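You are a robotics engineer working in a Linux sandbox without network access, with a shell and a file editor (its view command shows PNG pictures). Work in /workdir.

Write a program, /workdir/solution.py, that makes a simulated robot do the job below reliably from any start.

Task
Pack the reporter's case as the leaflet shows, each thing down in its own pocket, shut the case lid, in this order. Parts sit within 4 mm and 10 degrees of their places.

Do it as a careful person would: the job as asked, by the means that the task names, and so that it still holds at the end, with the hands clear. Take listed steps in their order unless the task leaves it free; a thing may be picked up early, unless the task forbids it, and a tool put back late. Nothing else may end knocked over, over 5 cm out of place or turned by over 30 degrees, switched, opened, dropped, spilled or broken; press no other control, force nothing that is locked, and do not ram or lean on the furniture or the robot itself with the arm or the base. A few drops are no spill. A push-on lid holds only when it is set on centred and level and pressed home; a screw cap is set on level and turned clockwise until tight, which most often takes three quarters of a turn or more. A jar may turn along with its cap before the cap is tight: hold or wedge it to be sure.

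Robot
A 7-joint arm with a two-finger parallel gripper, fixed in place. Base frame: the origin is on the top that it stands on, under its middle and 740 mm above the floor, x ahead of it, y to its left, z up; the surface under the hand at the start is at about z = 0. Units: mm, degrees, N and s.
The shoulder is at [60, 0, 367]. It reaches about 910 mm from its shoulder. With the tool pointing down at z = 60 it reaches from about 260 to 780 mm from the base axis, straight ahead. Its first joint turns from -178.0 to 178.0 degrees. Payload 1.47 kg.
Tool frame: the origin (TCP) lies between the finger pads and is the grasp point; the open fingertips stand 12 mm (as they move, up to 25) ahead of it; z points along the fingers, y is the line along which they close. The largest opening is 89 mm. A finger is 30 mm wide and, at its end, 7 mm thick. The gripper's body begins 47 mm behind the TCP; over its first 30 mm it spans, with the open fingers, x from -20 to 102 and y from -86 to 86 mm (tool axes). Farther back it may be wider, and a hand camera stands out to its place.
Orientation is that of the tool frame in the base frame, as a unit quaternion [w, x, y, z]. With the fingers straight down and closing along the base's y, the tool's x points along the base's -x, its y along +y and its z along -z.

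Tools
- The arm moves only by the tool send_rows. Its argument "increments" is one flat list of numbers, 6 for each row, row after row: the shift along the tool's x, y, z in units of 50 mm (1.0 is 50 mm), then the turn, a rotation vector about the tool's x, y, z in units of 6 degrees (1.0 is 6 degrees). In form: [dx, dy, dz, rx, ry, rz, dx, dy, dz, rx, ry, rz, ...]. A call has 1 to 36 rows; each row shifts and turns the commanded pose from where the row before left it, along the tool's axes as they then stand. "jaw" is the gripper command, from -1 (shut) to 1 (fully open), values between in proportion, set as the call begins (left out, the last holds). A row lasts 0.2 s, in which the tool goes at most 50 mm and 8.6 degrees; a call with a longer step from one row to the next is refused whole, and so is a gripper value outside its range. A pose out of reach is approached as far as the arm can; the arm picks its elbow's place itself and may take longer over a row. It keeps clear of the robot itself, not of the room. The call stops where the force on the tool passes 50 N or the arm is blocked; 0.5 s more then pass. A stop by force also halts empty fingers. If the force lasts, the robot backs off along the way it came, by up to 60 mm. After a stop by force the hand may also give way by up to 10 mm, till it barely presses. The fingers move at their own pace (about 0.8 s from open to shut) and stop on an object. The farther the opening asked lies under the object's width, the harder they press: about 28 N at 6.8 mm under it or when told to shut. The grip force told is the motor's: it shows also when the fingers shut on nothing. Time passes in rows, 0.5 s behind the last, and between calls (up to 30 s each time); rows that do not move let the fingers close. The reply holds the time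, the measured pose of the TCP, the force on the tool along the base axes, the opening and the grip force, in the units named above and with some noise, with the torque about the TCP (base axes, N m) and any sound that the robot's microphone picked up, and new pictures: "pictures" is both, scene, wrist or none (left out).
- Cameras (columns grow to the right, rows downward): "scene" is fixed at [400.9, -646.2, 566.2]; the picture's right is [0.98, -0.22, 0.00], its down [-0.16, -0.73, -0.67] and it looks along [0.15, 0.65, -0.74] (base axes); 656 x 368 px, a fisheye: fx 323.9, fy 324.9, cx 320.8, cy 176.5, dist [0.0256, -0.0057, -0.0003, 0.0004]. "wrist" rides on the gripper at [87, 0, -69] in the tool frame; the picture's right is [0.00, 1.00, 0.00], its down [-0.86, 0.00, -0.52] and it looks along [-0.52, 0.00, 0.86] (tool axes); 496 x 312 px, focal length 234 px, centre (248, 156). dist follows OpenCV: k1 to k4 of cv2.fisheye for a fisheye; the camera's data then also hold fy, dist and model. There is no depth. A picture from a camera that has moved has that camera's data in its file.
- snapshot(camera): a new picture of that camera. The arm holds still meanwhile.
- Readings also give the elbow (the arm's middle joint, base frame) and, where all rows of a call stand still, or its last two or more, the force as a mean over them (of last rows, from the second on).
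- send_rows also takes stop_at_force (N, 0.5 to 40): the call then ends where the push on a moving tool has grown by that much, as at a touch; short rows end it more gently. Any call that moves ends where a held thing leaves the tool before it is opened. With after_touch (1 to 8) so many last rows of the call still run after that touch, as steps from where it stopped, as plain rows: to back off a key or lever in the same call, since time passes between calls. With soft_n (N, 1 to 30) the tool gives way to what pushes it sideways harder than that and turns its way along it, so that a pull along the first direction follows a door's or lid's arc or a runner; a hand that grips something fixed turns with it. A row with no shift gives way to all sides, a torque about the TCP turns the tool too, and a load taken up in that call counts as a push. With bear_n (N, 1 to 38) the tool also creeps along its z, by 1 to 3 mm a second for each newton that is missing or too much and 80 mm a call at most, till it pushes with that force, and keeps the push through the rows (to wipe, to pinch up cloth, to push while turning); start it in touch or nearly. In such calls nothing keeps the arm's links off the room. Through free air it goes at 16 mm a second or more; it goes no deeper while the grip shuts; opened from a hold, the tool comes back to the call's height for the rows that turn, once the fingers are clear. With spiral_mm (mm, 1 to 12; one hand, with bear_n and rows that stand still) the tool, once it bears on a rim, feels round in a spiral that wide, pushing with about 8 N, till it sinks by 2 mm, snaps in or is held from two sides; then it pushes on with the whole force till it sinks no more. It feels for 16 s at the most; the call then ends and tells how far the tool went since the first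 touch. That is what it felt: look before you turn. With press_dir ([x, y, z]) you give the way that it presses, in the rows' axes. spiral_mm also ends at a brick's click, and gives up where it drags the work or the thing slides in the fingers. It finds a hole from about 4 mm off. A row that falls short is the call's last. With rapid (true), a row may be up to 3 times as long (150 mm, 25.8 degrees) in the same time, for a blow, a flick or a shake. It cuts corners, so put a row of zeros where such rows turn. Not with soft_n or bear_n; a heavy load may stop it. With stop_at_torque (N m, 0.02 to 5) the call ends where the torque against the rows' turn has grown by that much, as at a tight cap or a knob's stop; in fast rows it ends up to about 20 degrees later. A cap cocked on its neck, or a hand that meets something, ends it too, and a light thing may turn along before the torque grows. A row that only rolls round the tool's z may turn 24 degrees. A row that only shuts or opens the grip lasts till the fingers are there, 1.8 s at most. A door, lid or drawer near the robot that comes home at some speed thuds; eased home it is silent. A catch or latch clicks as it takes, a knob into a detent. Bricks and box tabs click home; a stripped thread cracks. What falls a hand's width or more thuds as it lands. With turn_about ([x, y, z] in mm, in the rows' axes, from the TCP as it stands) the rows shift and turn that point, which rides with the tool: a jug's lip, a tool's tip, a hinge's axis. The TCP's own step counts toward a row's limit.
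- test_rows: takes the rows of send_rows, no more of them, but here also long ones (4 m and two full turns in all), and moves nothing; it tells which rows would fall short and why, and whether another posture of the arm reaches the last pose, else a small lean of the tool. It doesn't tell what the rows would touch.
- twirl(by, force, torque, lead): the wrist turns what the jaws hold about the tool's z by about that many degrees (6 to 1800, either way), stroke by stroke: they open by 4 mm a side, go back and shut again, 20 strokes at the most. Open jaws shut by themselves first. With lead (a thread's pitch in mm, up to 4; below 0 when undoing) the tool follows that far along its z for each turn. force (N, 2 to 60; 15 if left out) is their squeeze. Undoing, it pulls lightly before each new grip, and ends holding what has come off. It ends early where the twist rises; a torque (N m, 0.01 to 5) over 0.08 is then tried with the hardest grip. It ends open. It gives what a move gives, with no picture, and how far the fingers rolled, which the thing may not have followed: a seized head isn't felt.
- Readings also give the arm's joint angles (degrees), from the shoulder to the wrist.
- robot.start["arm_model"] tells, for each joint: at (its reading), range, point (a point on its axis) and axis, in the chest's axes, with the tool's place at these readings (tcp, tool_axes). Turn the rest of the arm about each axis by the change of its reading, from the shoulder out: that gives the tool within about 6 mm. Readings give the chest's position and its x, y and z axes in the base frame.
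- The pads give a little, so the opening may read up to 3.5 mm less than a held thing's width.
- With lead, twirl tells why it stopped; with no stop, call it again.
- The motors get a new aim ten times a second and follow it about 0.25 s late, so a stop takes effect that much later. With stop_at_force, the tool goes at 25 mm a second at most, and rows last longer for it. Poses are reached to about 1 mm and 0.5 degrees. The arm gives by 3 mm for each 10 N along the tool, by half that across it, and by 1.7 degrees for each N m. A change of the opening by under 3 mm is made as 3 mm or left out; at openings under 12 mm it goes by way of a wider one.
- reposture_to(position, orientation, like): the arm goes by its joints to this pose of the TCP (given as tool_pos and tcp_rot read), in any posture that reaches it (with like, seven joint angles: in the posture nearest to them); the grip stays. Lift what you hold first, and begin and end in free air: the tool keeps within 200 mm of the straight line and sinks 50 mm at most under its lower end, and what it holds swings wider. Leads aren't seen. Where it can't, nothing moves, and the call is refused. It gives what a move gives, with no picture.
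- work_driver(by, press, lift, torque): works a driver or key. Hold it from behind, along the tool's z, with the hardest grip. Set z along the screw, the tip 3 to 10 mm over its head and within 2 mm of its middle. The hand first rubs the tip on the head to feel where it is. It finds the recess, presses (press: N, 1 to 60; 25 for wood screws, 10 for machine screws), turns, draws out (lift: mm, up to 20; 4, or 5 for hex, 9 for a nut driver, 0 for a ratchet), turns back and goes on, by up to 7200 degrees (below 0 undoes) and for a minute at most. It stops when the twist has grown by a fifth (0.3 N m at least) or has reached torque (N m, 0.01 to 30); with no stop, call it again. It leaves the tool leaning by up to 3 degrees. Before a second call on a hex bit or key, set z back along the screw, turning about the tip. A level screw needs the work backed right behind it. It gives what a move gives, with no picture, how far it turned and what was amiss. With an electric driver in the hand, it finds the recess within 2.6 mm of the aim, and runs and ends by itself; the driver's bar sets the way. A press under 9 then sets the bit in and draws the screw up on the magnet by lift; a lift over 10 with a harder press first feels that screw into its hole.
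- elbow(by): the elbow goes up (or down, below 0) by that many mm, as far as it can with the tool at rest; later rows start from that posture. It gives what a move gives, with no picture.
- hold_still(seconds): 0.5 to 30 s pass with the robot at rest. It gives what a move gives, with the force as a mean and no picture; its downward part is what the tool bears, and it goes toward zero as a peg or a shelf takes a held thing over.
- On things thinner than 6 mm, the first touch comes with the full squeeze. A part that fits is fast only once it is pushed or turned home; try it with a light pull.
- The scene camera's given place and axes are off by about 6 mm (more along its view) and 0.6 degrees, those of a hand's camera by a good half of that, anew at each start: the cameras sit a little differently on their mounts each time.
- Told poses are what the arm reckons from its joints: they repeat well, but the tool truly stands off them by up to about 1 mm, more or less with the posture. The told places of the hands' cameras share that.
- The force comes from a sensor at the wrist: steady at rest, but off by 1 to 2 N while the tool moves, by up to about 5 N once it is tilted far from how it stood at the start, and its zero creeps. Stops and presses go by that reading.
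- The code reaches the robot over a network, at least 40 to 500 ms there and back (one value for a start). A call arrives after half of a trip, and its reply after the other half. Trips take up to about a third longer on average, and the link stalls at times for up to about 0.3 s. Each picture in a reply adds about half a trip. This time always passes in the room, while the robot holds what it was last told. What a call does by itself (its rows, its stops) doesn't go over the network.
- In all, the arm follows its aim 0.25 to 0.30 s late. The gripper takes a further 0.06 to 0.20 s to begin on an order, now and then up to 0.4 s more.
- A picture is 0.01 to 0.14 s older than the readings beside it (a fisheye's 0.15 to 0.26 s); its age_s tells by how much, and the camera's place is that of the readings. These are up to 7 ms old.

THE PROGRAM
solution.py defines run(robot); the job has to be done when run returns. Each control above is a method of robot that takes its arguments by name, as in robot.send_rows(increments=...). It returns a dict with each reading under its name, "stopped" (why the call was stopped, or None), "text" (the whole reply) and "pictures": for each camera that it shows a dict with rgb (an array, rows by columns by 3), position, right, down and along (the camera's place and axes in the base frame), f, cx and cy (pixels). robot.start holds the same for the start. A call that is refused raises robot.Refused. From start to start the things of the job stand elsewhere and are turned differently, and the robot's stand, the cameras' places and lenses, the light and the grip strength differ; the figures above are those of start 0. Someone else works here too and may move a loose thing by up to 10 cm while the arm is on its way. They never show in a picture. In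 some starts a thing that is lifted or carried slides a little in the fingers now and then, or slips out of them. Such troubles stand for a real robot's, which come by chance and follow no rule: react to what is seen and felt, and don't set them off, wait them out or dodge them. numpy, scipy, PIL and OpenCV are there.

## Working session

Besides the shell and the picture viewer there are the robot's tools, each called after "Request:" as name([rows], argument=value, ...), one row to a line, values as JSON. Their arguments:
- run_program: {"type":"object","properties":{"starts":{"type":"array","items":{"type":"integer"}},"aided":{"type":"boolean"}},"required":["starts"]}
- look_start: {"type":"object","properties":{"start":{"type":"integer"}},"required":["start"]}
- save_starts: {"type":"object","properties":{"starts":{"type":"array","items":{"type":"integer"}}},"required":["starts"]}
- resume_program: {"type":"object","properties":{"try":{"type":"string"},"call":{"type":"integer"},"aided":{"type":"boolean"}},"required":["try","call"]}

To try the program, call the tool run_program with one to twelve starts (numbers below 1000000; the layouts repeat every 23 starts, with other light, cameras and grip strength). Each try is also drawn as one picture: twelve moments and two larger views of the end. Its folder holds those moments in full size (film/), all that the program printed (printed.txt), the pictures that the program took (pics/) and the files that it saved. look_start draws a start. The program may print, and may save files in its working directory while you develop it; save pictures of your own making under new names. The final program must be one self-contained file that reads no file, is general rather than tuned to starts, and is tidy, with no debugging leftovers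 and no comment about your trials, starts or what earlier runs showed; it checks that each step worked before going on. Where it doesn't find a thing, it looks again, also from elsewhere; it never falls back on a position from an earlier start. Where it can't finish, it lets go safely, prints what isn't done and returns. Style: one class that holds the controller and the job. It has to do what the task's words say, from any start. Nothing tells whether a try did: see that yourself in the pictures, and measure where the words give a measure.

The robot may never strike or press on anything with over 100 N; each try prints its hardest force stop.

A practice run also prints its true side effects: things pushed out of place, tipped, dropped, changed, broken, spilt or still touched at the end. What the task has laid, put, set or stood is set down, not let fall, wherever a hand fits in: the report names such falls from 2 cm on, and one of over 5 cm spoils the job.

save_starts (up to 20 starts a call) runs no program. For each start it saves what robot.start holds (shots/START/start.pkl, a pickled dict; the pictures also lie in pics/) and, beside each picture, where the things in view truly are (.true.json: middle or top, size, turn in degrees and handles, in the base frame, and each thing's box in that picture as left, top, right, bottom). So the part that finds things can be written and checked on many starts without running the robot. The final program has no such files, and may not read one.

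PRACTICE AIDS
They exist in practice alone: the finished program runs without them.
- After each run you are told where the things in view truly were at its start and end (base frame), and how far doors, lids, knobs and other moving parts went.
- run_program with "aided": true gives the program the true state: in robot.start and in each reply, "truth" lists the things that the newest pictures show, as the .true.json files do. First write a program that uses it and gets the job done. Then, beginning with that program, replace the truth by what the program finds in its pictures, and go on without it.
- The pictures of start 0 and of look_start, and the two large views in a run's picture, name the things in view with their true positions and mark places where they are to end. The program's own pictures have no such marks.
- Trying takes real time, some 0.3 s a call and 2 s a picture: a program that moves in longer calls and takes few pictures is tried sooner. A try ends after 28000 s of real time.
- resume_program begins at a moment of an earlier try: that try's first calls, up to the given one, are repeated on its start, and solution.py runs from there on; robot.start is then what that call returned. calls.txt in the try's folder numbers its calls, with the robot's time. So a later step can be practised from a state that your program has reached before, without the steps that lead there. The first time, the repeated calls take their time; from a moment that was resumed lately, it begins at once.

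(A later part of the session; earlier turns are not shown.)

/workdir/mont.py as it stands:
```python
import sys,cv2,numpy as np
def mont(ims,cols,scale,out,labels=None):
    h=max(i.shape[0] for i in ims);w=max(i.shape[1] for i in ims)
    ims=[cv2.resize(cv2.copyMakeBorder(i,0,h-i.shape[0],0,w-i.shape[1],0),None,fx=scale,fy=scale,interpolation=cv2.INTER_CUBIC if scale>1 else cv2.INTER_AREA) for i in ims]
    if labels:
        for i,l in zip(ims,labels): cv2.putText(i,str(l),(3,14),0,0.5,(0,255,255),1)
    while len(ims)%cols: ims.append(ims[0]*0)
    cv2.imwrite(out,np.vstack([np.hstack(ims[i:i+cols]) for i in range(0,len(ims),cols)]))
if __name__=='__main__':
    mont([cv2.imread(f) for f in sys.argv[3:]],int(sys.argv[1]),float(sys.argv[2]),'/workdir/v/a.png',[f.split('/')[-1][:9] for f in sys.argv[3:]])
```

```bash
cd /workdir && cat src/00_head.py src/10_geom.py src/20_arm.py
```

```text
"""Packs the reporter's case as its leaflet shows and shuts the lid.

Lengths are in mm, angles in degrees, poses are 4 x 4 matrices. The case frame lies on the table
under the case, with x from the hinge to the handle and y along the hinge.
"""
from itertools import product
from types import SimpleNamespace as Record

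import cv2
import numpy as np
from numpy.linalg import inv, norm
from scipy import ndimage
from scipy.spatial.transform import Rotation

UP = np.array([0.0, 0.0, 1.0])

# The arm: upper arm and forearm as (offset, length), then the wrist, the hand and its camera.
UPPER_ARM, FOREARM = (52.5, 293.0), (-77.5, 342.5)
WRIST_OFFSET, HAND_LENGTH = 76.0, 247.0
FULL_OPENING = 89.0

# The case and the board that it stands on.
BOARD_TOP, FOAM_TOP = 10.0, 48.0
BOARD_SIZE = (314.0, 800.0)
CASE_MIDDLE, CASE_SIZE = (5.0, 0.0, 30.0), (190.0, 310.0, 40.0)
HINGE, LID_OPEN = (-94.0, 0.0, 50.0), 105.0
LID_PARTS = [((99, 0, 18), (190, 310, 36)), ((202, 0, 17), (16, 70, 14))]
RACKS = [((-120, -280, 19), (34, 170, 18)), ((-120, 280, 19), (36, 150, 18)),
         ((-45, 280, 19), (50, 150, 18))]
CRADLE = [((-56, -226, 19), (37, 12, 18)), ((-56, -344, 19), (37, 12, 18))]
FINGER_NOTCH = ((-55, -52), (52, 36))

# The parts, in their own frames: z is the axis of a round part and points up in a packed box.
SHAPES = {
    "battery": ("box", (100, 24, 30)), "microphone": ("round", (21, 21, 180)),
    "recorder": ("box", (108, 50, 30)), "cell": ("round", (14, 14, 49)),
    "adaptor": ("round", (19, 19, 52)), "white wallet": ("box", (32, 12, 42)),
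    "blue wallet": ("box", (32, 12, 42)), "red wallet": ("box", (32, 12, 42)),
    "cube": ("box", (38, 38, 34)), "muff": ("round", (40, 40, 46)),
    "pod": ("round", (40, 40, 26)), "tape": ("round", (42, 42, 25)),
}

# The colour of each plain part, and the marks on the others as (tone, points in the part's frame).
PLAIN = {"battery": "teal", "white wallet": "white", "blue wallet": "blue", "red wallet": "red",
         "muff": "yellow", "pod": "purple"}
MARKS = {
    "recorder": [("red", [(42, 0, 15)]), ("light", [(22, 13, 15), (22, -13, 15), (-6, 13, 15), (-6, -13, 15)]),
                 ("dim", [(44, 16, 15), (44, -16, 15)])],
    "microphone": [("dim", [(0, 0, z) for z in range(-78, 20, 16)]), ("grey", [(0, 0, 45), (0, 0, 75)])],
    "cell": [("green", [(0, 0, -17), (0, 0, -11), (0, 0, -5)])],
    "adaptor": [("grey", [(0, 0, -15), (0, 0, 0), (0, 0, 15)]), ("dim", [(0, 0, -8), (0, 0, 0), (0, 0, 8)])],
    "cube": [("white", [(x, y, 17) for x in (-14, 14) for y in (-14, 14)]), ("dim", [(0, 0, 17)])],
    "tape": [("light", [(17, 0, 12), (-17, 0, 12), (0, 17, 12), (0, -17, 12)]),
             ("core", [(7, 0, 12), (-7, 0, 12), (0, 7, 12), (0, -7, 12)])],
}
HUES = {"red": (2, 14), "yellow": (47, 18), "green": (128, 40), "teal": (186, 22), "blue": (217, 22),
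        "purple": (275, 30), "core": (28, 25)}
SEARCH_ORDER = ["muff", "pod", "red wallet", "blue wallet", "battery", "recorder", "cell", "cube", "tape",
                "white wallet", "microphone", "adaptor"]

# The leaflet's steps: for each pocket its part, its middle (x, y) and the height of its floor.
LEAFLET = [
    [("battery", -3, -86, 34), ("microphone", -55, -52, 34), ("recorder", 59, -86, 34)],
    [("cell", x, -3, 20) for x in (-15, 15, 45, 75)] + [("adaptor", x, 35, 20) for x in (-11, 29, 69)],
    [("white wallet", 73, 73, 26), ("blue wallet", 32, 73, 26), ("red wallet", -9, 73, 26)],
    [("cube", 65, 124, 32), ("muff", 3, 124, 24), ("pod", -57, 124, 37), ("tape", -57, 68, 37)],
]


class CasePacker:
    """The controller and the job."""

    def __init__(self, robot):
        self.robot = robot
        model = robot.start["arm_model"]
        self.shoulder = np.add(robot.start["chest position"], model["point"][0])
        self.joint_range = np.array(model["range"], float)
        self.note(robot.start)
        self.aim = self.tool.copy()
        self.mount = np.eye(4)
        self.first_view = self.make_view(robot.start["pictures"]["wrist"])
        self.lens = inv(self.tool) @ self.first_view.told
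        self.case = self.board = None
        self.lid_angle = LID_OPEN
        self.things = []
        self.held = None
        self.steps = [[Record(kind=kind, x=x, y=y, floor=floor, thing=None)
                       for kind, x, y, floor in step] for step in LEAFLET]
        self.pockets = [pocket for step in self.steps for pocket in step]

    def say(self, *a): print('[%s]' % (len(getattr(self.robot, 'log', 'x')) - 1), *[np.round(x, 2).tolist() if isinstance(x, (float, np.ndarray, np.floating)) else x for x in a])  # DEV
    dbg = {}  # DEV
    # ------------------------------------------------------------------ geometry

    @staticmethod
    def shift(x, y, z):
        pose = np.eye(4)
        pose[:3, 3] = x, y, z
        return pose

    @staticmethod
    def turn(x=0.0, y=0.0, z=0.0):
        """The pose that turns by this rotation vector."""
        pose = np.eye(4)
        pose[:3, :3] = cv2.Rodrigues(np.radians([x, y, z]))[0]
        return pose

    @staticmethod
    def carry(pose, points):
        """Points taken from a frame (or a stack of frames) into its parent frame."""
        points = np.asarray(points, float)
        origin = pose[..., :3, 3] if points.ndim == 1 else pose[..., None, :3, 3]
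        return points @ np.swapaxes(pose[..., :3, :3], -1, -2) + origin

    @staticmethod
    def angle(a, b):
        return np.degrees(np.arccos(np.clip(np.dot(a, b) / norm(a) / norm(b), -1, 1)))

    @staticmethod
    def turn_between(a, b):
        """The rotation vector from pose a to pose b, in the axes of a."""
        return Rotation.from_matrix(a[:3, :3].T @ b[:3, :3]).as_rotvec(degrees=True)

    def nudged(self, pose, change):
        """The pose shifted along, and turned on the spot about, the base axes."""
        moved = self.turn(*change[3:]) @ pose
        moved[:3, 3] = pose[:3, 3] + change[:3]
        return moved

    def solid(self, pose, size, shape="box"):
        return Record(pose=pose, inward=inv(pose), half=np.array(size, float) / 2, round=shape == "round")

    def body(self, kind, pose):
        shape, size = SHAPES[kind]
        return self.solid(pose, size, shape)

    def distance(self, solid, points):
        """How far each point lies outside a solid (below 0: inside)."""
        local = np.abs(self.carry(solid.inward, points))
        z = local[..., 2] - solid.half[2]
        if solid.round:
            x = np.hypot(local[..., 0], local[..., 1]) - solid.half[0]
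            y = np.minimum(x, 0)
        else:
            x, y = local[..., 0] - solid.half[0], local[..., 1] - solid.half[1]
        outside = np.sqrt(np.maximum(x, 0) ** 2 + np.maximum(y, 0) ** 2 + np.maximum(z, 0) ** 2)
        return outside + np.minimum(np.maximum(np.maximum(x, y), z), 0)

    def hidden(self, eye, points, solids, margin=1.0):
        """Which points have a solid between them and the eye."""
        covered = np.zeros(len(points), bool)
        for solid in solids:
            start = self.carry(solid.inward, eye)
            way = self.carry(solid.inward, points) - start + 1e-9
            half = solid.half + margin
            ends = np.array([(-half - start) / way, (half - start) / way])
            enter, leave = ends.min(0).max(1), ends.max(0).min(1)
            if solid.round:
                square = (way[:, :2] ** 2).sum(1)
                nearest = -way[:, :2] @ start[:2] / square
                chord = np.sqrt(np.maximum(nearest ** 2 - (start[:2] @ start[:2] - half[0] ** 2) / square, 0))
                enter, leave = np.maximum(enter, nearest - chord), np.minimum(leave, nearest + chord)
            covered |= (enter < leave) & (leave > 0) & (enter < 1 - (2 + 3 * margin) / norm(way, axis=1))
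        return covered

    def lid_pose(self, angle):
        return self.case @ self.shift(*HINGE) @ self.turn(y=-angle)

    def lid_solids(self):
        return [self.solid(self.lid_pose(self.lid_angle) @ self.shift(*at), size) for at, size in LID_PARTS]

    def fixtures(self, lid=True):
        """The case, the leaflet, the shirt on the table, the robot's stand and mast, and the racks."""
        leaflet = self.board @ self.shift(-269, -339, 0) @ self.turn(z=-10) @ self.turn(y=-30)
        solids = [self.solid(self.case @ self.shift(*CASE_MIDDLE), CASE_SIZE),
                  self.solid(leaflet @ self.shift(-10, 0, 150), (30, 430, 310)),
                  self.solid(self.board @ self.shift(-205, 600, 30), (210, 240, 60)),
                  self.solid(self.board @ self.shift(-205, 610, 70), (170, 170, 140), "round"),
                  self.solid(self.shift(-3, 45, 51), (286, 346, 102)),
                  self.solid(self.shift(-102, 174, 450), (60, 60, 700), "round"),
                  self.solid(self.shift(*self.shoulder[:2], 250), (140, 140, 320), "round")]
        solids += [self.solid(self.board @ self.shift(*at), size) for at, size in RACKS + CRADLE]
        return solids + (self.lid_solids() if lid else [])

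    def ground(self):
        return [self.solid(self.shift(0, 0, -500), (4000, 4000, 1000)),
                self.solid(self.board, BOARD_SIZE + (2 * BOARD_TOP,))]

    def obstacles(self, but=None):
        others = [thing for thing in self.things if thing is not but and thing is not self.held]
        return self.fixtures() + [self.body(thing.kind, thing.pose) for thing in others]

    # ------------------------------------------------------------------ the arm's shape and reach

    def links(self, joints):
        """The tool's pose and the places of the elbow and the wrist at these joint angles."""
        elbow = (self.shift(*self.shoulder) @ self.turn(z=joints[0]) @ self.turn(y=joints[1])
                 @ self.turn(z=joints[2]) @ self.shift(UPPER_ARM[0], 0, UPPER_ARM[1]))
        wrist = elbow @ self.turn(y=joints[3]) @ self.shift(FOREARM[0], 0, FOREARM[1])
        tool = (wrist @ self.turn(z=joints[4]) @ self.turn(y=joints[5])
                @ self.shift(-WRIST_OFFSET, 0, HAND_LENGTH) @ self.turn(z=joints[6] + 180))
        return tool, elbow[:3, 3], wrist[:3, 3]

    def postures(self, tools):
        """For a stack of tool poses: the joint angles with the elbow up, and whether they are usable."""
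        axis = tools[:, :3, 2]
        flange = tools[:, :3, 3] - HAND_LENGTH * axis - self.shoulder
        upper, fore = norm(UPPER_ARM), norm(FOREARM)
        outward = np.cross(axis, np.cross(UP, flange))
        outward /= norm(outward, axis=1, keepdims=True) + 1e-9
        sideways = np.cross(axis, outward)

        def fold(swing):
            offset = np.cos(swing)[:, None] * outward + np.sin(swing)[:, None] * sideways
            wrist = flange - WRIST_OFFSET * offset
            span = norm(wrist, axis=1)
            bend = np.arccos(np.clip((span ** 2 - upper ** 2 - fore ** 2) / (2 * upper * fore), -1, 1))
            first = np.arctan2(wrist[:, 1], wrist[:, 0])
            lean = np.arccos(wrist[:, 2] / span) - np.arctan2(fore * np.sin(bend), upper + fore * np.cos(bend))
            slope = lean + bend - np.arctan2(*FOREARM)
            radial = np.c_[np.cos(first), np.sin(first), 0 * first]
            along = np.sin(slope)[:, None] * radial + np.cos(slope)[:, None] * UP
            elbow = upper * (np.sin(lean)[:, None] * radial + np.cos(lean)[:, None] * UP)
            pivot = np.cross(offset, axis)
            return Record(offset=offset, wrist=wrist, span=span, first=first, lean=lean, slope=slope,
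                          along=along, across=np.cross(UP, radial), elbow=elbow, pivot=pivot,
                          skew=(along * pivot).sum(1))

        def about(line, a, b):
            return np.arctan2((np.cross(a, b) * line).sum(1), (a * b).sum(1))

        swing = np.zeros(len(tools))
        for _ in range(8):
            skew = fold(swing).skew
            swing -= np.clip(skew * 1e-3 / (fold(swing + 1e-3).skew - skew + 1e-12), -0.4, 0.4)
        arm = fold(swing)
        second = arm.lean - np.arctan2(*UPPER_ARM)
        joints = np.degrees(np.c_[arm.first, second, 0 * second, arm.slope - second,
                                  about(arm.along, arm.across, arm.pivot), about(arm.pivot, arm.along, axis),
                                  about(axis, arm.offset, tools[:, :3, 0])])
        usable = ((np.abs(arm.skew) < 1e-3) & (arm.span < upper + fore - 6) & (np.abs(joints[:, 4]) < 100)
                  & (joints[:, 1] > -40) & (joints > self.joint_range[:, 0] + 6).all(1)
                  & (joints < self.joint_range[:, 1] - 6).all(1))
        return Record(joints=joints, usable=usable, span=arm.span,
                      elbow=arm.elbow + self.shoulder, wrist=arm.wrist + self.shoulder)

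    @staticmethod
    def tip(opening):
        """How far the fingertips stand ahead of the TCP: they swing on links 55 mm long."""
        return np.sqrt(55.0 ** 2 - (opening / 2 - 9) ** 2) - 29.9

    def finger_balls(self, opening):
        """Balls (x, y, z, radius) that outline the fingers and their links in the tool frame."""
        y, z = opening / 2, self.tip(opening)
        balls = [(x, y + out, z - back, 1) for x in (-14, -7, 0, 7, 14) for out, back in ((1, 1), (6, 1))]
        balls += [(x, y + 3.5, z - back, 3.5) for x in (-11.5, 11.5) for back in (8, 16, 24, 32)]
        balls += [(x, y + 12, z - back, 2) for x in (-7, 0, 7) for back in (9.5, 18, 27)]
        balls += [(x, y + out, z - back, 8) for x in (-9, 9) for out, back in ((10, 38), (18, 50), (27, 61))]
        balls += [(0, y + 29, z - 76, 12), (0, (y + 64) / 2, (z - 167) / 2, 14)]
        balls = np.array(balls, float)
        return np.vstack([balls, balls * (1, -1, 1, 1)])

    def hand_balls(self, opening):
        balls = [(0, y, -67, 20) for y in (-32, -11, 11, 32)] + [(0, y, -95, 32) for y in (-22, 0, 22)]
        balls += [(0, y, -125, 39) for y in (-10, 10)] + [(0, 0, z, 50) for z in (-165, -205, -245, -270)]
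        balls += [(87, 0, -72, 22), (72, 0, -95, 12), (55, 0, -115, 12)]
        return np.vstack([self.finger_balls(opening), balls])

    def part_balls(self, kind, pose):
        """Points on the edges of a part, as balls without radius."""
        shape, size = SHAPES[kind]
        half = np.array(size) / 2
        levels = np.linspace(-1, 1, 2 + size[2] // 15)
        if shape == "round":
            points = [(np.cos(a), np.sin(a), z) for a in np.arange(8) * np.pi / 4 for z in levels]
        else:
            points = list(product(np.linspace(-1, 1, 2 + size[0] // 15), (-1, 0, 1), (-1, 1)))
        return np.c_[self.carry(pose, points * half), np.zeros(len(points))]

    def room(self, centres, radii, solids, enough=30.0):
        """For each of several sets of balls, its least distance from the solids, up to enough."""
        least = np.full(len(centres), enough)
        low, high = (centres - radii[:, None]).min(1), (centres + radii[:, None]).max(1)
        for solid in solids:
            middle, extent = solid.pose[:3, 3], np.abs(solid.pose[:3, :3]) @ solid.half
            gap = np.maximum(low - middle - extent, middle - extent - high).max(1)
            near = (gap < least) & (least > -10)
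            if near.any():
                least[near] = np.minimum(least[near], (self.distance(solid, centres[near]) - radii).min(1))
        return least

    def hand_room(self, tools, balls, solids, enough=30.0):
        return self.room(self.carry(tools, balls[:, :3]), balls[:, 3], solids, enough)

    def arm_room(self, elbows, wrists, solids):
        share = np.linspace(0, 1, 7)[None, :, None]
        return self.room(wrists[:, None] * (1 - share) + elbows[:, None] * share, np.full(7, 62.0), solids)
```

```bash
cd /workdir && cat src/30_move.py src/40_see.py src/50_case.py
```

```text
    # ------------------------------------------------------------------ moving

    def note(self, reply):
        """Keeps the readings of a reply."""
        w, x, y, z = reply["tcp_rot"]
        self.tool = self.shift(*reply["tool_pos"])
        self.tool[:3, :3] = Rotation.from_quat([x, y, z, w]).as_matrix()
        self.joints = np.array(reply["joint angles"], float)
        self.opening = reply["grip_width"]
        self.force = np.array(reply["contact_force"], float)
        return reply

    def follow(self, poses, **options):
        """Sends one row for each pose. The rows count from the last commanded pose, self.aim."""
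        reply = None
        for first in range(0, len(poses), 36):
            rows = []
            for pose in poses[first:first + 36]:
                rows += list((inv(self.aim) @ pose)[:3, 3] / 50) + list(self.turn_between(self.aim, pose) / 6)
                self.aim = pose
            reply = self.note(self.robot.send_rows(increments=[float(value) for value in rows], **options))
            if reply["stopped"] or norm(self.aim[:3, 3] - self.tool[:3, 3]) > 15:
                self.aim = self.tool.copy()
                break
        return reply

    def line(self, start, goal, step):
        """Poses along the straight way from start to goal, one for each row."""
        way, turn = goal[:3, 3] - start[:3, 3], self.turn_between(start, goal)
        count = int(np.ceil(max(norm(way) / step, norm(turn) / 6, 1)))
        shares = np.arange(1, count + 1) / count
        return [self.shift(*way * share) @ start @ self.turn(*turn * share) for share in shares]

    def glide(self, goal, step=20.0, **options):
        return self.follow(self.line(self.aim, goal, step), **options)

    def pause(self, rows=1, **options):
        return self.follow([self.aim] * rows, **options)

    def set_jaws(self, opening):
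        return self.pause(jaw=float(np.clip(2 * opening / FULL_OPENING - 1, -1, 1)))

    def settle(self, goal, within=0.25):
        """Takes out what the arm stands off a goal that it has been sent to."""
        for _ in range(3):
            off, turn = goal[:3, 3] - self.tool[:3, 3], self.turn_between(self.tool, goal)
            if norm(off) < within and norm(turn) < 0.4:
                break
            self.glide(self.shift(*off) @ self.aim @ self.turn(*turn))

    def load_balls(self):
        """The hand with what it holds."""
        balls = self.hand_balls(self.opening)
        return np.vstack([balls, self.part_balls(self.held.kind, self.held.grip)]) if self.held else balls

    def swing_room(self, start, end, balls, solids):
        """How close the arm comes to things while its joints go evenly from start to end."""
        reach = norm(self.links(start)[0][:3, 3] - self.links(end)[0][:3, 3])
        count = 3 + int(max(reach / 12, np.abs(end - start).max() / 6))
        tools, elbows, wrists = map(np.array, zip(*map(self.links, np.linspace(start, end, count))))
        return np.minimum(self.hand_room(tools, balls, solids), self.arm_room(elbows, wrists, solids))

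    def route(self, goal):
        """Stations (pose, joints) of the shortest way to the goal that keeps clear of everything."""
        balls, solids = self.load_balls(), self.obstacles() + self.ground()

        def raised(pose, height, ahead):
            back = max(0.0, ahead - self.carry(inv(self.case), pose[:3, 3])[0])
            return self.shift(*(UP * max(0.0, height - pose[2, 3]) + back * self.case[:3, 0])) @ pose

        ways = [[goal]]
        for height, ahead in product((130, 180, 250, 330), (-999, 40)):
            leave, arrive = raised(self.tool, height, ahead), raised(goal, height, ahead)
            ways += [[leave, goal], [arrive, goal], [leave, arrive, goal]]
        best, best_room = None, -np.inf
        for way in ways:
            arm = self.postures(np.array(way))
            if not arm.usable.all():
                continue
            joints = [self.joints, *arm.joints]
            room = np.concatenate([self.swing_room(a, b, balls, solids) for a, b in zip(joints, joints[1:])])
            order = np.arange(len(room))
            wanted = np.minimum(20, np.minimum(room[0] - 2 + 2 * order, room[-1] - 2 + 2 * order[::-1]))
            if (room - wanted).min() > best_room:
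                best, best_room = list(zip(way, arm.joints)), (room - wanted).min()
            if best_room >= 0:
                break
        return best if best_room > -12 else None

    def travel(self, goal):
        """Goes through free air to a pose, with the elbow up. Tells whether it got there."""
        stations = self.route(goal)
        return stations is not None and all(self.swing(pose, joints) for pose, joints in stations)

    def swing(self, pose, joints):
        x, y, z, w = Rotation.from_matrix(pose[:3, :3]).as_quat().tolist()
        try:
            reply = self.note(self.robot.reposture_to(position=pose[:3, 3].tolist(), orientation=[w, x, y, z],
                                                      like=joints.tolist()))
        except self.robot.Refused as e:
            print('REFUSED', e)  # DEV
            return False
        arrived = not reply["stopped"] and norm(self.tool[:3, 3] - pose[:3, 3]) < 5
        self.aim = pose.copy() if arrived else self.tool.copy()
        return arrived

    # ------------------------------------------------------------------ pictures

    def make_view(self, picture):
        """A hand-camera picture, scaled so that its usual grey is 1 in each colour, with its camera."""
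        told = self.shift(*picture["position"])
        axes = np.array([picture["right"], picture["down"], picture["along"]], float).T
        told[:3, :3] = Rotation.from_matrix(axes).as_matrix()
        image = cv2.GaussianBlur(picture["rgb"].astype(np.float32), (0, 0), 0.7) + 4
        pixels = image[::4, ::4].reshape(-1, 3)
        tint = pixels / pixels.mean(1, keepdims=True)
        spread = np.ptp(tint, axis=1)
        grey = spread <= max(0.35, np.percentile(spread, 20))
        image /= np.median(tint[grey], axis=0) * np.median(pixels[grey])
        grain = np.median(np.abs(np.diff(image[::4], axis=1)))
        return Record(image=image, told=told, focal=picture["f"], tool=self.tool.copy(), opening=self.opening,
                      centre=np.array([picture["cx"] - 0.5, picture["cy"] - 0.5]),
                      faint=0.02 + 2 * grain, edges=None)

    def look(self):
        return self.make_view(self.pause(pictures="wrist")["pictures"]["wrist"])

    def eye(self, view):
        return (view.told @ self.mount)[:3, 3]

    def project(self, view, points, mount=None):
        local = self.carry(inv(view.told @ (self.mount if mount is None else mount)), points)
        return local[..., :2] / np.maximum(local[..., 2:], 1) * view.focal + view.centre

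    @staticmethod
    def sample(image, pixels, smooth=cv2.INTER_LINEAR):
        """The image's values at a list or a grid of pixel places."""
        places = np.asarray(pixels, np.float32)
        values = cv2.remap(image, places if places.ndim == 3 else places[None], None, smooth,
                           borderMode=cv2.BORDER_REPLICATE)
        return values if places.ndim == 3 else values[0]

    def finger_solids(self, view):
        y, z = view.opening / 2, self.tip(view.opening)
        parts = [(y + 3.5, z - 20, (31, 7, 40)), (y + 9, z - 28, (18, 10, 40)), (y + 18, z - 66, (36, 44, 64))]
        return [self.solid(view.tool @ self.shift(0, side * out, ahead), size)
                for side in (-1, 1) for out, ahead, size in parts]

    def in_sight(self, view, points, solids):
        pixels = self.project(view, points)
        inside = ((pixels > 4) & (pixels < np.array(view.image.shape[1::-1]) - 5)).all(1)
        return inside & ~self.hidden(self.eye(view), points, solids + self.finger_solids(view))

    def viewpoint(self, target, offset):
        """A free tool pose that shows the target from about this offset, or None."""
        poses, costs = [], []
        homeward = (self.shoulder - target) * (1, 1, 0)
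        for pull, rise, roll, low in product((0, 0.25, -0.25, 0.5, 0.8, 1.2), (0, 0.3), range(0, 360, 20), (2, 12)):
            eye = target + offset + norm(offset) * (pull * homeward / norm(homeward) + rise * UP)
            along = (target - eye) / norm(target - eye)
            right = np.cross([np.cos(np.radians(roll)), np.sin(np.radians(roll)), 0], along)
            camera = self.shift(*(target - along * norm(offset) * (1 + rise)))
            camera[:3, :3] = np.c_[right, np.cross(along, right), along * norm(right)] / norm(right)
            poses.append(camera @ self.turn(x=-low) @ inv(self.lens))
            costs.append(200 * abs(pull) + 150 * rise + 2 * low)
        poses = np.array(poses)
        arm = self.postures(poses)
        costs = costs + 0.15 * np.abs(arm.joints - self.joints).max(1) + 60 * (1 + poses[:, 2, 2])
        order = [i for i in np.argsort(costs) if arm.usable[i] and arm.joints[i, 5] > 15][:150]
        if not order:
            return None
        solids = self.obstacles() + [self.solid(self.shift(0, 0, 0), (4000, 4000, 130))]
        room = np.minimum(self.hand_room(poses[order], self.load_balls(), solids),
                          self.arm_room(arm.elbow[order], arm.wrist[order], solids))
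        return poses[order][room > 25][0] if (room > 25).any() else None

    def look_at(self, target, offset):
        """A picture of a point from about this offset (case axes), in a list; empty if out of reach."""
        pose = self.viewpoint(np.asarray(target, float), self.case[:3, :3] @ offset)
        return [self.look()] if pose is not None and self.travel(pose) else []

    def find_edges(self, view, pixels, normals, reach, rising=False):
        """Along each normal: how far off the clearest near edge lies, and its strength."""
        steps = np.arange(-reach - 1, reach + 1.1, 0.5)
        places, along = pixels[:, None] + normals[:, None] * steps[:, None], normals[:, None, ::-1] * (1, -1)
        profile = sum(self.sample(view.image, places + side * along, cv2.INTER_CUBIC) for side in (-1, 0, 1)) / 3
        change = profile[:, 2:] - profile[:, :-2]
        slope = change.mean(2) if rising else np.sqrt((change ** 2).mean(2))
        before, middle, after = slope[:, :-2], slope[:, 1:-1], slope[:, 2:]
        steps = steps[2:-2]
        peaks = (middle >= before) & (middle > after) & (middle > 0)
        merit = np.sqrt(np.clip(middle, 0, 0.25)) * peaks * np.exp(-0.7 * (steps / reach) ** 2)
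        best = np.arange(len(pixels)), merit.argmax(1)
        curve = np.minimum(before[best] + after[best] - 2 * middle[best], -1e-6)
        offsets = steps[best[1]] + np.clip(0.25 * (before[best] - after[best]) / curve, -0.25, 0.25)
        return offsets, middle[best] * peaks[best]

    @staticmethod
    def descend(misses, count, scale, stiffness):
        """One robust Gauss-Newton step for count parameters that start at zero."""
        now = misses(np.zeros(count))
        slopes = np.array([(misses(step) - now) / 0.01 for step in 0.01 * np.eye(count)]).T
        change = np.zeros(count)
        for _ in range(4):
            weighted = slopes.T / (1 + ((now + slopes @ change) / scale) ** 2)
            change = -np.linalg.solve(weighted @ slopes + stiffness * np.eye(count), weighted @ now)
        return change

    # ------------------------------------------------------------------ finding the case

    def pocket_rims(self):
        """Points on the rims of the empty pockets and their outward normals, in the case frame."""
        points, normals = [], []
        for pocket in self.pockets:
            if pocket.thing:
                continue
            shape, size = SHAPES[pocket.kind]
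            if shape == "round" and pocket.kind != "microphone":
                around = np.arange(20) * np.pi / 10
                outward = np.c_[np.cos(around), np.sin(around)]
                rim = outward * (size[0] / 2 + 1)
            else:
                half = np.array(size[1:] if shape == "round" else size[:2]) / 2 + 1
                outward = np.repeat([(1, 0), (-1, 0), (0, 1), (0, -1)], 6, axis=0)
                rim = (outward + outward[:, ::-1] * np.tile((-0.8, -0.55, -0.3, 0.3, 0.55, 0.8), 4)[:, None]) * half
            points.append(np.c_[rim + (pocket.x, pocket.y), np.full(len(rim), FOAM_TOP)])
            normals.append(np.c_[outward, np.zeros(len(rim))])
        return (np.vstack(points), np.vstack(normals)) if points else (np.zeros((0, 3)),) * 2

    @staticmethod
    def orange(image):
        red, green, blue = np.moveaxis(image, -1, 0)
        return (red > 1.25 * green) & (green > 1.2 * blue) & (red > 0.6)

    def spot_case(self, view):
        """The case's rough pose: where the pattern of dark pockets in an orange rim matches best."""
        pitch = 3.0
        ahead = np.arange(-450, 450, pitch)
        ray = view.told[:3, 2]
        middle = self.eye(view) - 0.6 * ray * self.eye(view)[2] / ray[2]
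        grid = np.stack(np.meshgrid(middle[0] + ahead, middle[1] + ahead, FOAM_TOP), -1)[:, :, 0]
        pixels = self.project(view, grid)
        seen = ((pixels > 0) & (pixels < view.image.shape[1::-1])).all(2)
        plan = self.sample(view.image, pixels)
        light = np.log(plan.mean(2))
        dark = np.clip(ndimage.grey_closing(light, 11) - light, 0, 0.5) * seen
        orange = (self.orange(plan) & seen).astype(np.float32)
        cells = (np.arange(129) - 64) * pitch
        points = np.stack(np.meshgrid(cells, cells, 0.0), -1)[:, :, 0]
        inside = self.distance(self.solid(self.shift(*CASE_MIDDLE[:2], 0), CASE_SIZE[:2] + (999,)), points)
        holes = sum(self.distance(self.body(p.kind, self.shift(p.x, p.y, 0)), points) < 1
                    for p in self.pockets if p.kind in ("cell", "adaptor") or "wallet" in p.kind)
        patch = ndimage.binary_dilation(holes, iterations=3)
        holes = ((holes - holes[patch].mean()) * patch / holes.sum()).astype(np.float32)
        rim, foam = np.abs(inside + 2) < 3, inside < -10
        frame = (rim / rim.sum() - 2 * foam / foam.sum()).astype(np.float32)
        best = (-np.inf, None)
        for yaw in range(0, 360, 3):
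            spin = cv2.getRotationMatrix2D((64, 64), -yaw, 1)
            match = sum(weight * cv2.filter2D(image, -1, cv2.warpAffine(pattern, spin, (129, 129)),
                                              borderType=cv2.BORDER_CONSTANT)
                        for weight, image, pattern in ((5, dark, holes), (1, orange, frame)))
            at = np.unravel_index(match.argmax(), match.shape)
            if match[at] > best[0]:
                best = match[at], self.shift(*grid[at][:2], 0) @ self.turn(z=yaw)
        return best[1]

    def corrected(self, case, mount, change):
        """The case's pose changed by three numbers, and the camera's mount by any six more."""
        if len(change) > 3:
            mount = mount @ self.shift(*change[3:6]) @ self.turn(*change[6:])
        return self.nudged(case, (*change[:2], 0, 0, 0, change[2])), mount

    def fit_case(self, case, views, reaches, solids=(), calibrate=False):
        """Fits the case's pose, and if asked the camera's mount, to the pocket rims in the views.

        Returns both, the share of the rim points in sight that lie on an edge, and their number.
        """
        points, normals = self.pocket_rims()
        mount, share, count = self.mount, 0.0, 0

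        def misses(change):
            pose, turned = self.corrected(case, mount, change)
            return np.concatenate([(self.project(view, self.carry(pose, rim), turned) * across).sum(1) - edge
                                   for view, rim, across, edge in found])

        for reach in reaches:
            found, total = [], 0
            for view in views:
                seen = self.in_sight(view, self.carry(case, points), list(solids))
                if not seen.any():
                    continue
                pixels = self.project(view, self.carry(case, points[seen]), mount)
                along = self.project(view, self.carry(case, (points + 0.1 * np.cross(UP, normals))[seen]), mount)
                across = (along - pixels)[:, ::-1] * (-1, 1) / norm(along - pixels, axis=1, keepdims=True)
                offsets, strength = self.find_edges(view, pixels, across, reach, rising=True)
                clear = strength > 0.025
                found.append((view, points[seen][clear], across[clear], ((pixels * across).sum(1) + offsets)[clear]))
                total += seen.sum()
            if total < 12:
                return case, mount, 0.0, 0
            change = self.descend(misses, 9 if calibrate else 3, 0.2 * reach, 0.05)
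            count = int((np.abs(misses(change)) < 0.8).sum())
            share = count / total
            case, mount = self.corrected(case, mount, change)
        return case, mount, share, count

    def calibrate(self, views):
        """Finds the camera's true mount and the case's pose, which only together explain all views."""
        points, sightings = self.pocket_rims()[0], []
        for view in views:
            case, mount, share, _ = self.fit_case(self.spot_case(view), [view], (7, 6, 5, 4, 3, 2), calibrate=True)
            if share > 0.6:
                seen = points[self.in_sight(view, self.carry(case, points), [])]
                sightings.append((view, seen, self.project(view, self.carry(case, seen), mount)))
        if len(sightings) < 3:
            return False

        def misses(change):
            case, mount = self.corrected(self.case, self.mount, change)
            return np.concatenate([(self.project(view, self.carry(case, seen), mount) - pixels).ravel()
                                   for view, seen, pixels in sightings])

        for scale in (20, 2):
            self.case, self.mount = self.corrected(self.case, self.mount, self.descend(misses, 9, scale, 0.05))
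        self.case, self.mount, share, _ = self.fit_case(self.case, views, (3, 2, 2), calibrate=True)
        self.board = self.case.copy()
        self.say('case', self.case[:2, 3], self.turn_between(np.eye(4), self.case)[2], 'mount', self.mount[:3, 3], self.turn_between(np.eye(4), self.mount), share, len(sightings))  # DEV
        return share > 0.6

    def find_case(self):
        """Finds the case, looking round from high up if need be, and calibrates the camera on it."""
        self.set_jaws(0)
        view = self.first_view
        for bearing in (0, 45, -45, 90, -90, 135, -135):
            case, _, share, count = self.fit_case(self.spot_case(view), [view], (4, 3, 2, 2))
            if share > 0.4 and count > 100:
                self.case = self.board = case
                views = [view]
                for x, y, z, yaw in ((35, 70, 150, 75), (40, 0, 230, 0), (35, -70, 150, -75)):
                    if self.travel(case @ self.shift(x, y, z) @ self.turn(z=yaw) @ self.turn(x=180)):
                        views.append(self.look())
                if self.calibrate(views):
                    return True
                self.glide(self.shift(0, 0, 400 - self.aim[2, 3]) @ self.aim)
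            pose = (self.shift(*self.shoulder[:2], 400) @ self.turn(z=bearing) @ self.shift(480, 0, 0)
                    @ self.turn(x=180) @ self.turn(y=20))
            self.swing(pose, self.postures(pose[None]).joints[0])
            view = self.look()
        return False
```

```bash
cd /workdir && cat src/60_parts.py off.py t_det.py dev/common.py dev/collect.py
```

```text
    # ------------------------------------------------------------------ finding the parts

    @staticmethod
    def tone(name, colours):
        """How well colours match a tone, from 0 to 1."""
        def ramp(value, low, high):
            return np.clip((value - low) / (high - low), 0, 1)

        red, green, blue = np.moveaxis(colours, -1, 0)
        bright = colours.max(-1)
        vivid = np.ptp(colours, axis=-1) / bright
        if name in HUES:
            hue, width = HUES[name]
            off = np.degrees(np.arctan2(np.sqrt(3) * (green - blue), 2 * red - green - blue)) - hue
            match = ramp(np.abs((off + 180) % 360 - 180), width, 0.6 * width) * ramp(vivid, 0.15, 0.35)
            return np.maximum(match, ramp(bright, 0.8, 0.5)) if name == "core" else match * ramp(bright, 0.3, 0.5)
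        level = {"white": ramp(bright, 1.2, 1.8), "light": ramp(bright, 0.9, 1.3), "dim": ramp(bright, 1.3, 0.8)}
        return ramp(vivid, 0.5, 0.3) * level.get(name, 1)

    @staticmethod
    def marks(kind):
        if kind in MARKS:
            return MARKS[kind]
        return [(PLAIN[kind], np.array(list(product((-0.27, 0.27), repeat=3))) * SHAPES[kind][1])]

    def outline(self, kind, poses, eye, spacing):
        """The edges that an eye sees of a part at each pose: points and directions in its frame, and weights."""
        shape, size = SHAPES[kind]
        half = np.array(size) / 2
        eyes = np.einsum("nij,ni->nj", poses[:, :3, :3], eye - poses[:, :3, 3])
        points, directions, weights = [], [], []

        def spread(length):
            count = int(np.clip(round(length / spacing), 1, 40 / spacing))
            return ((np.arange(count) + 0.5) / count - 0.5) * (length - 3)

        def add(point, direction, one_side, other_side):
            points.append(np.broadcast_to(point, eyes.shape))
            directions.append(direction)
            weights.append((one_side ^ other_side) + 0.4 * (one_side & other_side))

        if shape == "box":
            for axis, one, other in product(range(3), (-1, 1), (-1, 1)):
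                along, a, b = np.roll(np.eye(3), -axis, axis=0) * [[1], [one], [other]]
                for place in spread(size[axis]):
                    add((a + b) * half + place * along, along, eyes @ a > abs(a @ half), eyes @ b > abs(b @ half))
        else:
            for bearing in np.linspace(0, 2 * np.pi, max(8, int(2.5 * size[0] / spacing)), endpoint=False):
                out = np.array([np.cos(bearing), np.sin(bearing), 0])
                for end in (-UP, UP):
                    add((out + end) * half, np.cross(UP, out), eyes @ out > half[0], eyes @ end > half[2])
            away = np.hypot(eyes[:, 0], eyes[:, 1])
            for side in (-1, 1):
                bearing = np.arctan2(eyes[:, 1], eyes[:, 0]) + side * np.arccos(half[0] / np.maximum(away, half[0]))
                flank = half[0] * np.c_[np.cos(bearing), np.sin(bearing), 0 * bearing]
                for place in spread(size[2]):
                    add(flank + place * UP, UP, away > 0.25 * np.abs(eyes[:, 2]), False)
        return np.stack(points, 1), np.array(directions), np.stack(weights, 1)

    @staticmethod
    def edge_maps(view):
        """For eight directions, how clearly an edge of that direction passes near each pixel."""
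        if view.edges is None:
            dx, dy = (cv2.Sobel(view.image, -1, *order, scale=1 / 8) for order in ((1, 0), (0, 1)))
            whole = (dx ** 2 + dy ** 2).mean(2) + 1e-9
            maps = []
            for slant in np.arange(8) * np.pi / 8:
                part = ((dy * np.cos(slant) - dx * np.sin(slant)) ** 2).mean(2)
                clear = (part / (part + (2 * view.faint) ** 2) * (part / whole) ** 2).astype(np.float32)
                maps.append(cv2.GaussianBlur(clear, (0, 0), 0.8))
            view.edges = np.array(maps)
        return view.edges

    def pixel_index(self, view, pixels):
        column, row = np.moveaxis(np.clip(np.rint(pixels), 0, np.array(view.image.shape[1::-1]) - 1), -1, 0)
        return row.astype(int), column.astype(int)

    def colour_match(self, kind, poses, view):
        return np.mean([self.tone(name, view.image[self.pixel_index(view, self.project(view, self.carry(poses, at)))])
                        .mean(1) for name, at in self.marks(kind)], axis=0)

    def rough_match(self, kind, poses, views, seen):
        """How well each of many poses agrees with the colours and edges in the views that see it."""
        total = np.zeros(len(poses))
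        for view, visible in zip(views, seen):
            if not visible.any():
                continue
            points, directions, weights = self.outline(kind, poses[visible], self.eye(view), 12)
            pixels = self.project(view, self.carry(poses[visible], points))
            along = self.project(view, self.carry(poses[visible], points + directions)) - pixels
            slant = np.rint(np.arctan2(along[..., 1], along[..., 0]) * 8 / np.pi).astype(int) % 8
            edges = (self.edge_maps(view)[(slant, *self.pixel_index(view, pixels))] * weights).sum(1) / weights.sum(1)
            total[visible] += edges * (0.1 + 0.9 * self.colour_match(kind, poses[visible], view))
        return total / (np.sum(seen, axis=0) + 0.5)

    def edges_of(self, kind, pose, views, reach, solids):
        """For each view, the part's outline points in sight and the picture's edges next to them."""
        found = []
        for view in views:
            points, directions, weights = self.outline(kind, pose[None], self.eye(view), 3.5)
            seen = (weights[0] > 0) & self.in_sight(view, self.carry(pose, points[0]), solids)
            if seen.sum() < 4:
                continue
            points = points[0][seen]
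            pixels = self.project(view, self.carry(pose, points))
            along = self.project(view, self.carry(pose, points + 0.1 * directions[seen])) - pixels
            across = along[:, ::-1] * (-1, 1) / (norm(along, axis=1, keepdims=True) + 1e-9)
            offsets, strength = self.find_edges(view, pixels, across, reach)
            found.append(Record(view=view, points=points, across=across, offsets=offsets, weights=weights[0][seen],
                                edge=(pixels * across).sum(1) + offsets, share=weights[0][seen].sum() / weights.sum(),
                                trust=np.clip(strength / view.faint - 0.6, 0, 2) / 2))
        return found

    def fit_part(self, kind, pose, views, reaches, solids, freedom=np.eye(6), stiffness=0.3):
        """Moves a pose, within the freedom given, till the part's outline lies on the pictures' edges."""
        def misses(change):
            moved = self.nudged(pose, change @ freedom)
            return np.concatenate([((self.project(f.view, self.carry(moved, f.points)) * f.across).sum(1) - f.edge)
                                   * np.sqrt(f.trust * f.weights) for f in found])

        for reach in reaches:
            found = self.edges_of(kind, pose, views, reach, solids)
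            if found:
                pose = self.nudged(pose, self.descend(misses, len(freedom), 0.25 * reach, stiffness) @ freedom)
        return pose

    def match(self, kind, pose, views, solids):
        """How well a part at this pose explains the views (0 to 1), and how much of it they show."""
        found = self.edges_of(kind, pose, views, 2, solids)
        shown = sum(f.share for f in found)
        scores = [np.average(f.trust * np.exp(-0.5 * (f.offsets / 1.1) ** 2), weights=f.weights)
                  * (0.1 + 0.9 * self.colour_match(kind, pose[None], f.view)[0]) * f.share for f in found]
        return sum(scores) / max(shown, 1e-9), shown

    def rests(self, kind):
        """The ways a part can rest on a level surface, as (turn, headings to try)."""
        shape, size = SHAPES[kind]
        if shape == "round":
            lying = (self.turn(y=90), range(0, 360, 6 if size[2] > 100 else 15))
            return [lying] if size[2] > 100 else [(np.eye(4), [0]), lying]
        if size[0] > 60:
            return [(np.eye(4), range(0, 360, 6)), (self.turn(x=90), range(0, 360, 8))]
        return [(turn, range(0, 180, 12)) for turn in (np.eye(4), self.turn(x=90), self.turn(y=90))]

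    def half_height(self, kind, pose):
        shape, size = SHAPES[kind]
        lean = np.abs(pose[2, :3])
        return (lean @ size if shape == "box" else np.hypot(*lean[:2]) * size[0] + lean[2] * size[2]) / 2

    def levelled(self, kind, pose):
        """The pose turned on the spot into the nearest way of resting level."""
        up = pose[2, :3]
        if SHAPES[kind][0] == "round" and abs(up[2]) < 0.7:
            level = up * (1, 1, 0) / norm(up[:2])
        else:
            level = np.eye(3)[np.abs(up).argmax()] * np.sign(up)
        axis = np.cross(level, up)
        return pose @ self.turn(*axis / (norm(axis) + 1e-12) * self.angle(level, up))

    def near(self, point, solids, within=150):
        return [solid for solid in solids if self.distance(solid, point) < within]

    def measure(self, kind, pose, views, solids, reaches=(4, 3, 2, 2)):
        """The part's pose from a guess. Where it rests level on a known surface, that is used too."""
        solids = self.near(pose[:3, 3], solids)
        pose = self.fit_part(kind, pose, views, reaches, solids)
        score, shown = self.match(kind, pose, views, solids)
        level = self.levelled(kind, pose)
        foot = level[2, 3] - self.half_height(kind, level)
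        floor = min((0, BOARD_TOP, 14, 28, FOAM_TOP), key=lambda height: abs(height - foot))
        if norm(self.turn_between(pose, level)) < 10 and abs(foot - floor) < 4:
            level[2, 3] += floor - foot
            level = self.fit_part(kind, level, views, (2, 2), solids, np.eye(6)[[0, 1, 5]])
            level_score = self.match(kind, level, views, solids)[0]
            if level_score > 0.85 * score:
                return Record(kind=kind, pose=level, score=max(score, level_score), shown=shown, level=True)
        return Record(kind=kind, pose=pose, score=score, shown=shown, level=False)

    def spots(self, area):
        """Places where a part may rest within an area (x from, x to, y from, y to) of the board frame."""
        x, y = (values.ravel() for values in np.meshgrid(np.arange(*area[:2], 3.0), np.arange(*area[2:], 3.0)))
        beyond = np.maximum(np.abs(x) - BOARD_SIZE[0] / 2, np.abs(y) - BOARD_SIZE[1] / 2)
        spots = self.carry(self.board, np.c_[x, y, np.where(beyond > 5, 0, BOARD_TOP)])
        racks = [self.solid(self.board @ self.shift(*at), size) for at, size in RACKS]
        on_rack = spots[np.min([self.distance(rack, spots + UP) for rack in racks], axis=0) < 0] + 18 * UP
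        spots[self.distance(self.fixtures()[0], spots + UP) < 0, 2] = FOAM_TOP
        spots = np.vstack([spots, on_rack])
        return spots[np.min([self.distance(solid, spots + 25 * UP) for solid in self.fixtures()], axis=0) > 0]

    def guesses(self, kind, spots, seen, views):
        """Poses worth a closer fit for a kind of part, the best first."""
        name = PLAIN.get(kind) or {"cell": "green", "cube": "white"}.get(kind)
        cues = [self.tone(name, view.image) if name else self.edge_maps(view).mean(0) for view in views]
        cues = [cv2.GaussianBlur(cue.astype(np.float32), (0, 0), min(SHAPES[kind][1]) / 4.5) for cue in cues]
        poses, sights = [], []
        for turn, headings in self.rests(kind):
            middles = spots + UP * self.half_height(kind, turn)
            cue = sum(np.sqrt(cue[self.pixel_index(view, self.project(view, middles))]) * visible
                      for cue, view, visible in zip(cues, views, seen)) / (seen.sum(0) + 0.5)
            best = np.argsort(-cue)[:300 if name else 3000]
            turns = np.array([self.board @ self.turn(z=heading) @ turn for heading in headings])
            some = np.repeat(turns, len(best), axis=0)
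            some[:, :3, 3] = np.tile(middles[best], (len(turns), 1))
            visible = np.tile(seen[:, best], len(turns))
            colour = sum(self.colour_match(kind, some, view) * sees for view, sees in zip(views, visible))
            best = np.argsort(-colour / (visible.sum(0) + 0.5))[:2500 if name else 25000]
            poses.append(some[best])
            sights.append(visible[:, best])
        poses, sights = np.concatenate(poses), np.concatenate(sights, axis=1)
        tipped, index = self.tipped_over_edge(kind, poses)
        poses, sights = np.concatenate([poses, tipped]), np.concatenate([sights, sights[:, index]], axis=1)
        scores = self.rough_match(kind, poses, views, sights)
        while scores.max() > 0.08:
            pose = poses[scores.argmax()]
            yield pose
            alike = np.abs(poses[:, :3, 2] @ pose[:3, 2]) > 0.9
            scores[norm(poses[:, :3, 3] - pose[:3, 3], axis=1) < 12 * alike] = 0

    def tipped_over_edge(self, kind, poses):
        """The upright poses near the board's edge, tilted as if they hung over it, and their indices."""
        size = SHAPES[kind][1]
        places = self.carry(inv(self.board), poses[:, :3, 3])
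        tipped, indices = [poses[:0]], [np.zeros(0, int)]
        for axis, side, slope in product((0, 1), (-1, 1), (13, 26)):
            beyond = side * places[:, axis] - BOARD_SIZE[axis] / 2
            index = np.flatnonzero((beyond > -3) & (beyond < 25) & (poses[:, 2, 2] > 0.9) & (size[1] > 20))
            some = self.turn(*np.cross(UP, side * self.board[:3, axis]) * slope) @ poses[index]
            some[:, :3, 3] = poses[index, :3, 3]
            some[:, 2, 3] = size[2] / 2 + 7
            tipped.append(some)
            indices.append(index)
        return np.concatenate(tipped), np.concatenate(indices)

    def missing(self, kind):
        return (sum(pocket.kind == kind for pocket in self.pockets)
                - sum(thing.kind == kind for thing in self.things))

    def detect(self, views, area, kinds=SEARCH_ORDER):
        """Adds the parts of these kinds that are missing and that the views show within the area."""
        spots = self.spots(area)
        seen = np.array([self.in_sight(view, spots + 30 * UP, self.fixtures()) for view in views])
        for kind in kinds:
            free = seen.sum(0) >= 2
            for thing in self.things:
                free &= self.distance(self.body(thing.kind, thing.pose), spots + 8 * UP) > 3
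            if not self.missing(kind) or not free.any():
                continue
            fits = []
            for _, guess in zip(range(3 + 3 * self.missing(kind)), self.guesses(kind, spots[free], seen[:, free], views)):
                fits.append(self.measure(kind, guess, views, self.obstacles()))
            self.dbg[kind] = fits  # DEV
            for fit in sorted(fits, key=lambda fit: -fit.score * fit.shown / (fit.shown + 0.5)):
                inner = self.carry(fit.pose, 0.5 * self.part_balls(kind, np.eye(4))[:, :3])
                apart = all(self.distance(self.body(t.kind, t.pose), inner).min() > 0 for t in self.things)
                if self.missing(kind) and apart and fit.score > 0.3 and fit.shown > 1.0:
                    self.things.append(Record(kind=kind, pose=fit.pose, level=fit.level, views=list(views),
                                              pocket=None, grip=None))
                    fit.used = True  # DEV

"""offline helpers"""
import pickle,glob,os,time
os.system('cd /workdir; cat src/[0-8]*.py > packer.py')
from packer import *
from mont import mont
np.set_printoptions(suppress=True,linewidth=200)
def load(run,cal=True):
    log=pickle.load(open(run+'/log.pkl','rb'))
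    p=CasePacker(Record(start=log[0][2]));views=[];truth={}
    for i,(n,kw,r) in enumerate(log):
        if 'tool_pos' in r: p.note(r)
        for t in r.get('truth') or []: truth[(t['name'],tuple(t['centre']))]=t
        if 'wrist' in (r.get('pictures') or {}):
            v=p.make_view(r['pictures']['wrist']);v.rgb=r['pictures']['wrist']['rgb'];v.i=i;v.truth=r.get('truth');views.append(v)
    if cal:
        if os.path.exists(run+'/cal2.pkl'): p.case,p.mount=pickle.load(open(run+'/cal2.pkl','rb'));p.board=p.case
        else:
            p.case=p.fit_case(p.spot_case(views[0]),views[:1],(4,3,2,2))[0];p.calibrate(views[:4]);pickle.dump((p.case,p.mount),open(run+'/cal2.pkl','wb'))
    p.log=log
    return p,views,list(truth.values())
def wire(p,v,solids,s=2,im=None,col=(0,255,255)):
    if im is None: im=cv2.resize(v.rgb[:,:,::-1],None,fx=s,fy=s,interpolation=cv2.INTER_CUBIC)
    for so in solids:
        if so.round:
            a=np.linspace(0,2*np.pi,25);L=[np.c_[np.cos(a),np.sin(a),a*0+z] for z in (-1,1)]
        else:
            q=np.array([(-1,-1),(-1,1),(1,1),(1,-1),(-1,-1)]);L=[np.c_[q,np.full(5,z)] for z in (-1,1)]+[np.array([(*c,-1),(*c,1)]) for c in q[:4]]
        for l in L:
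            P=p.carry(so.pose,l*so.half)
            if (p.carry(inv(v.told),P)[:,2]<20).any(): continue
            u=(p.project(v,P)+.5)*s-.5
            cv2.polylines(im,[np.round(u*16).astype(np.int32)],False,col,1,cv2.LINE_AA,4)
    return im
SURVEYS=sorted(glob.glob('/workdir/runs/00[67]_start*'),key=lambda r:int(r.split('start')[1]))
from off import *
import sys
from multiprocessing import Pool
cv2.setNumThreads(1)
NAME={'field recorder':'recorder','interview microphone':'microphone','teal battery pack':'battery','green spare cell':'cell','barrel adaptor':'adaptor','red card wallet':'red wallet','blue card wallet':'blue wallet','white card wallet':'white wallet','gaffer tape roll':'tape','purple earphone pod':'pod','yellow wind muff':'muff','news cube':'cube'}
RIGHT=['battery','recorder','cell','microphone']
def one(r):
    p,V,T=load(r);t0=time.time();out=[]
    side=lambda v:p.carry(inv(p.case),p.eye(v))[1]>0
    A=[v for v in V[4:] if not side(v)];B=[v for v in V[4:] if side(v)]
    p.detect(A,(-230,200,-480,-150),[k for k in SEARCH_ORDER if k in RIGHT]);p.detect(B,(-200,200,150,500),[k for k in SEARCH_ORDER if k not in RIGHT])
    s=r.split('_')[-1]+' %.0fs '%(time.time()-t0)
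    for k in SEARCH_ORDER:
        tr=[np.array(t['centre']) for t in T if NAME.get(t['name'])==k]
        used=[f for f in p.dbg[k] if hasattr(f,'used')]
        rest=max([f.score for f in p.dbg[k] if all(norm(f.pose[:3,3]-u.pose[:3,3])>25 for u in used)]+[0])
        s+=k[:4]+':'
        for f in used:
            e=min([norm(f.pose[:3,3]-c) for c in tr]+[999])
            s+='%d%s%s,'%(f.score*100,'' if e<1.6 else '(E%.0f)'%e if e<25 else '(?)','' if f.level else 't%d'%p.angle(f.pose[:3,2],UP))
        s+=('MISS' if p.missing(k) else '')+'/%d '%(rest*100)
    pickle.dump([(t.kind,t.pose,t.level) for t in p.things],open(r+'/things.pkl','wb'))
    so=[p.body(t.kind,t.pose) for t in p.things]
    mont([wire(p,v,so,1.13) for v in A+B],3,1,r+'/det.png')
    return s
if __name__=='__main__':
    R=[r for r in SURVEYS if len(sys.argv)<2 or r.split('start')[1] in sys.argv[1:]]
    with Pool(2) as P:
        for s in P.imap(one,R): print(s,flush=True)

import pickle, time as _time, traceback
class Spy:
    """Dev wrapper: logs every call and reply."""
    def __init__(s, robot):
        s._r = robot; s.start = robot.start; s.Refused = robot.Refused; s.log = [('start', {}, robot.start)]; s.truth = robot.start.get('truth'); s.t = 0
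    def __getattr__(s, name):
        f = getattr(s._r, name)
        def g(**kw):
            r = f(**kw); s.log.append((name, kw, r))
            if r.get('truth'): s.truth = r['truth']
            s.t = r.get('time', s.t)
            if r.get('stopped'): print('  #%d STOP' % (len(s.log) - 1), name, r['stopped'][:110], r.get('contact_force'))
            for l in r['text'].split('\n'):
                if 'sound' in l or 'heard' in l: print('  #%d' % (len(s.log) - 1), l)
            return r
        return g
    def save(s):
        pickle.dump(s.log, open('log.pkl', 'wb'))
def run(robot):
    robot = Spy(robot); p = CasePacker(robot)
    try:
        print(p.find_case(), robot.t)
        for side, y in ((-1, -290), (1, 310)):
            for x, dy, off in ((-60, 0, (110, -20, 300)), (-50, -30, (20, 150, 290)), (20, 0, (0, 60, 380)), (60, 0, (-110, 0, 300)), (60, 0, (40, -140, 290))):
                t0 = _time.time()
                v = p.look_at(p.carry(p.board, (x, y + side * dy, 20)), np.multiply(off, (1, side, 1)))
                print(len(robot.log), len(v), p.carry(inv(p.case), p.eye(v[0])).round() if v else None, p.joints, robot.t, (p.tool[:3,3]-p.aim[:3,3]).round(1), round(_time.time() - t0, 1))
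    finally:
        robot.save(); pickle.dump((p.case, p.mount), open('cal.pkl', 'wb'))
```

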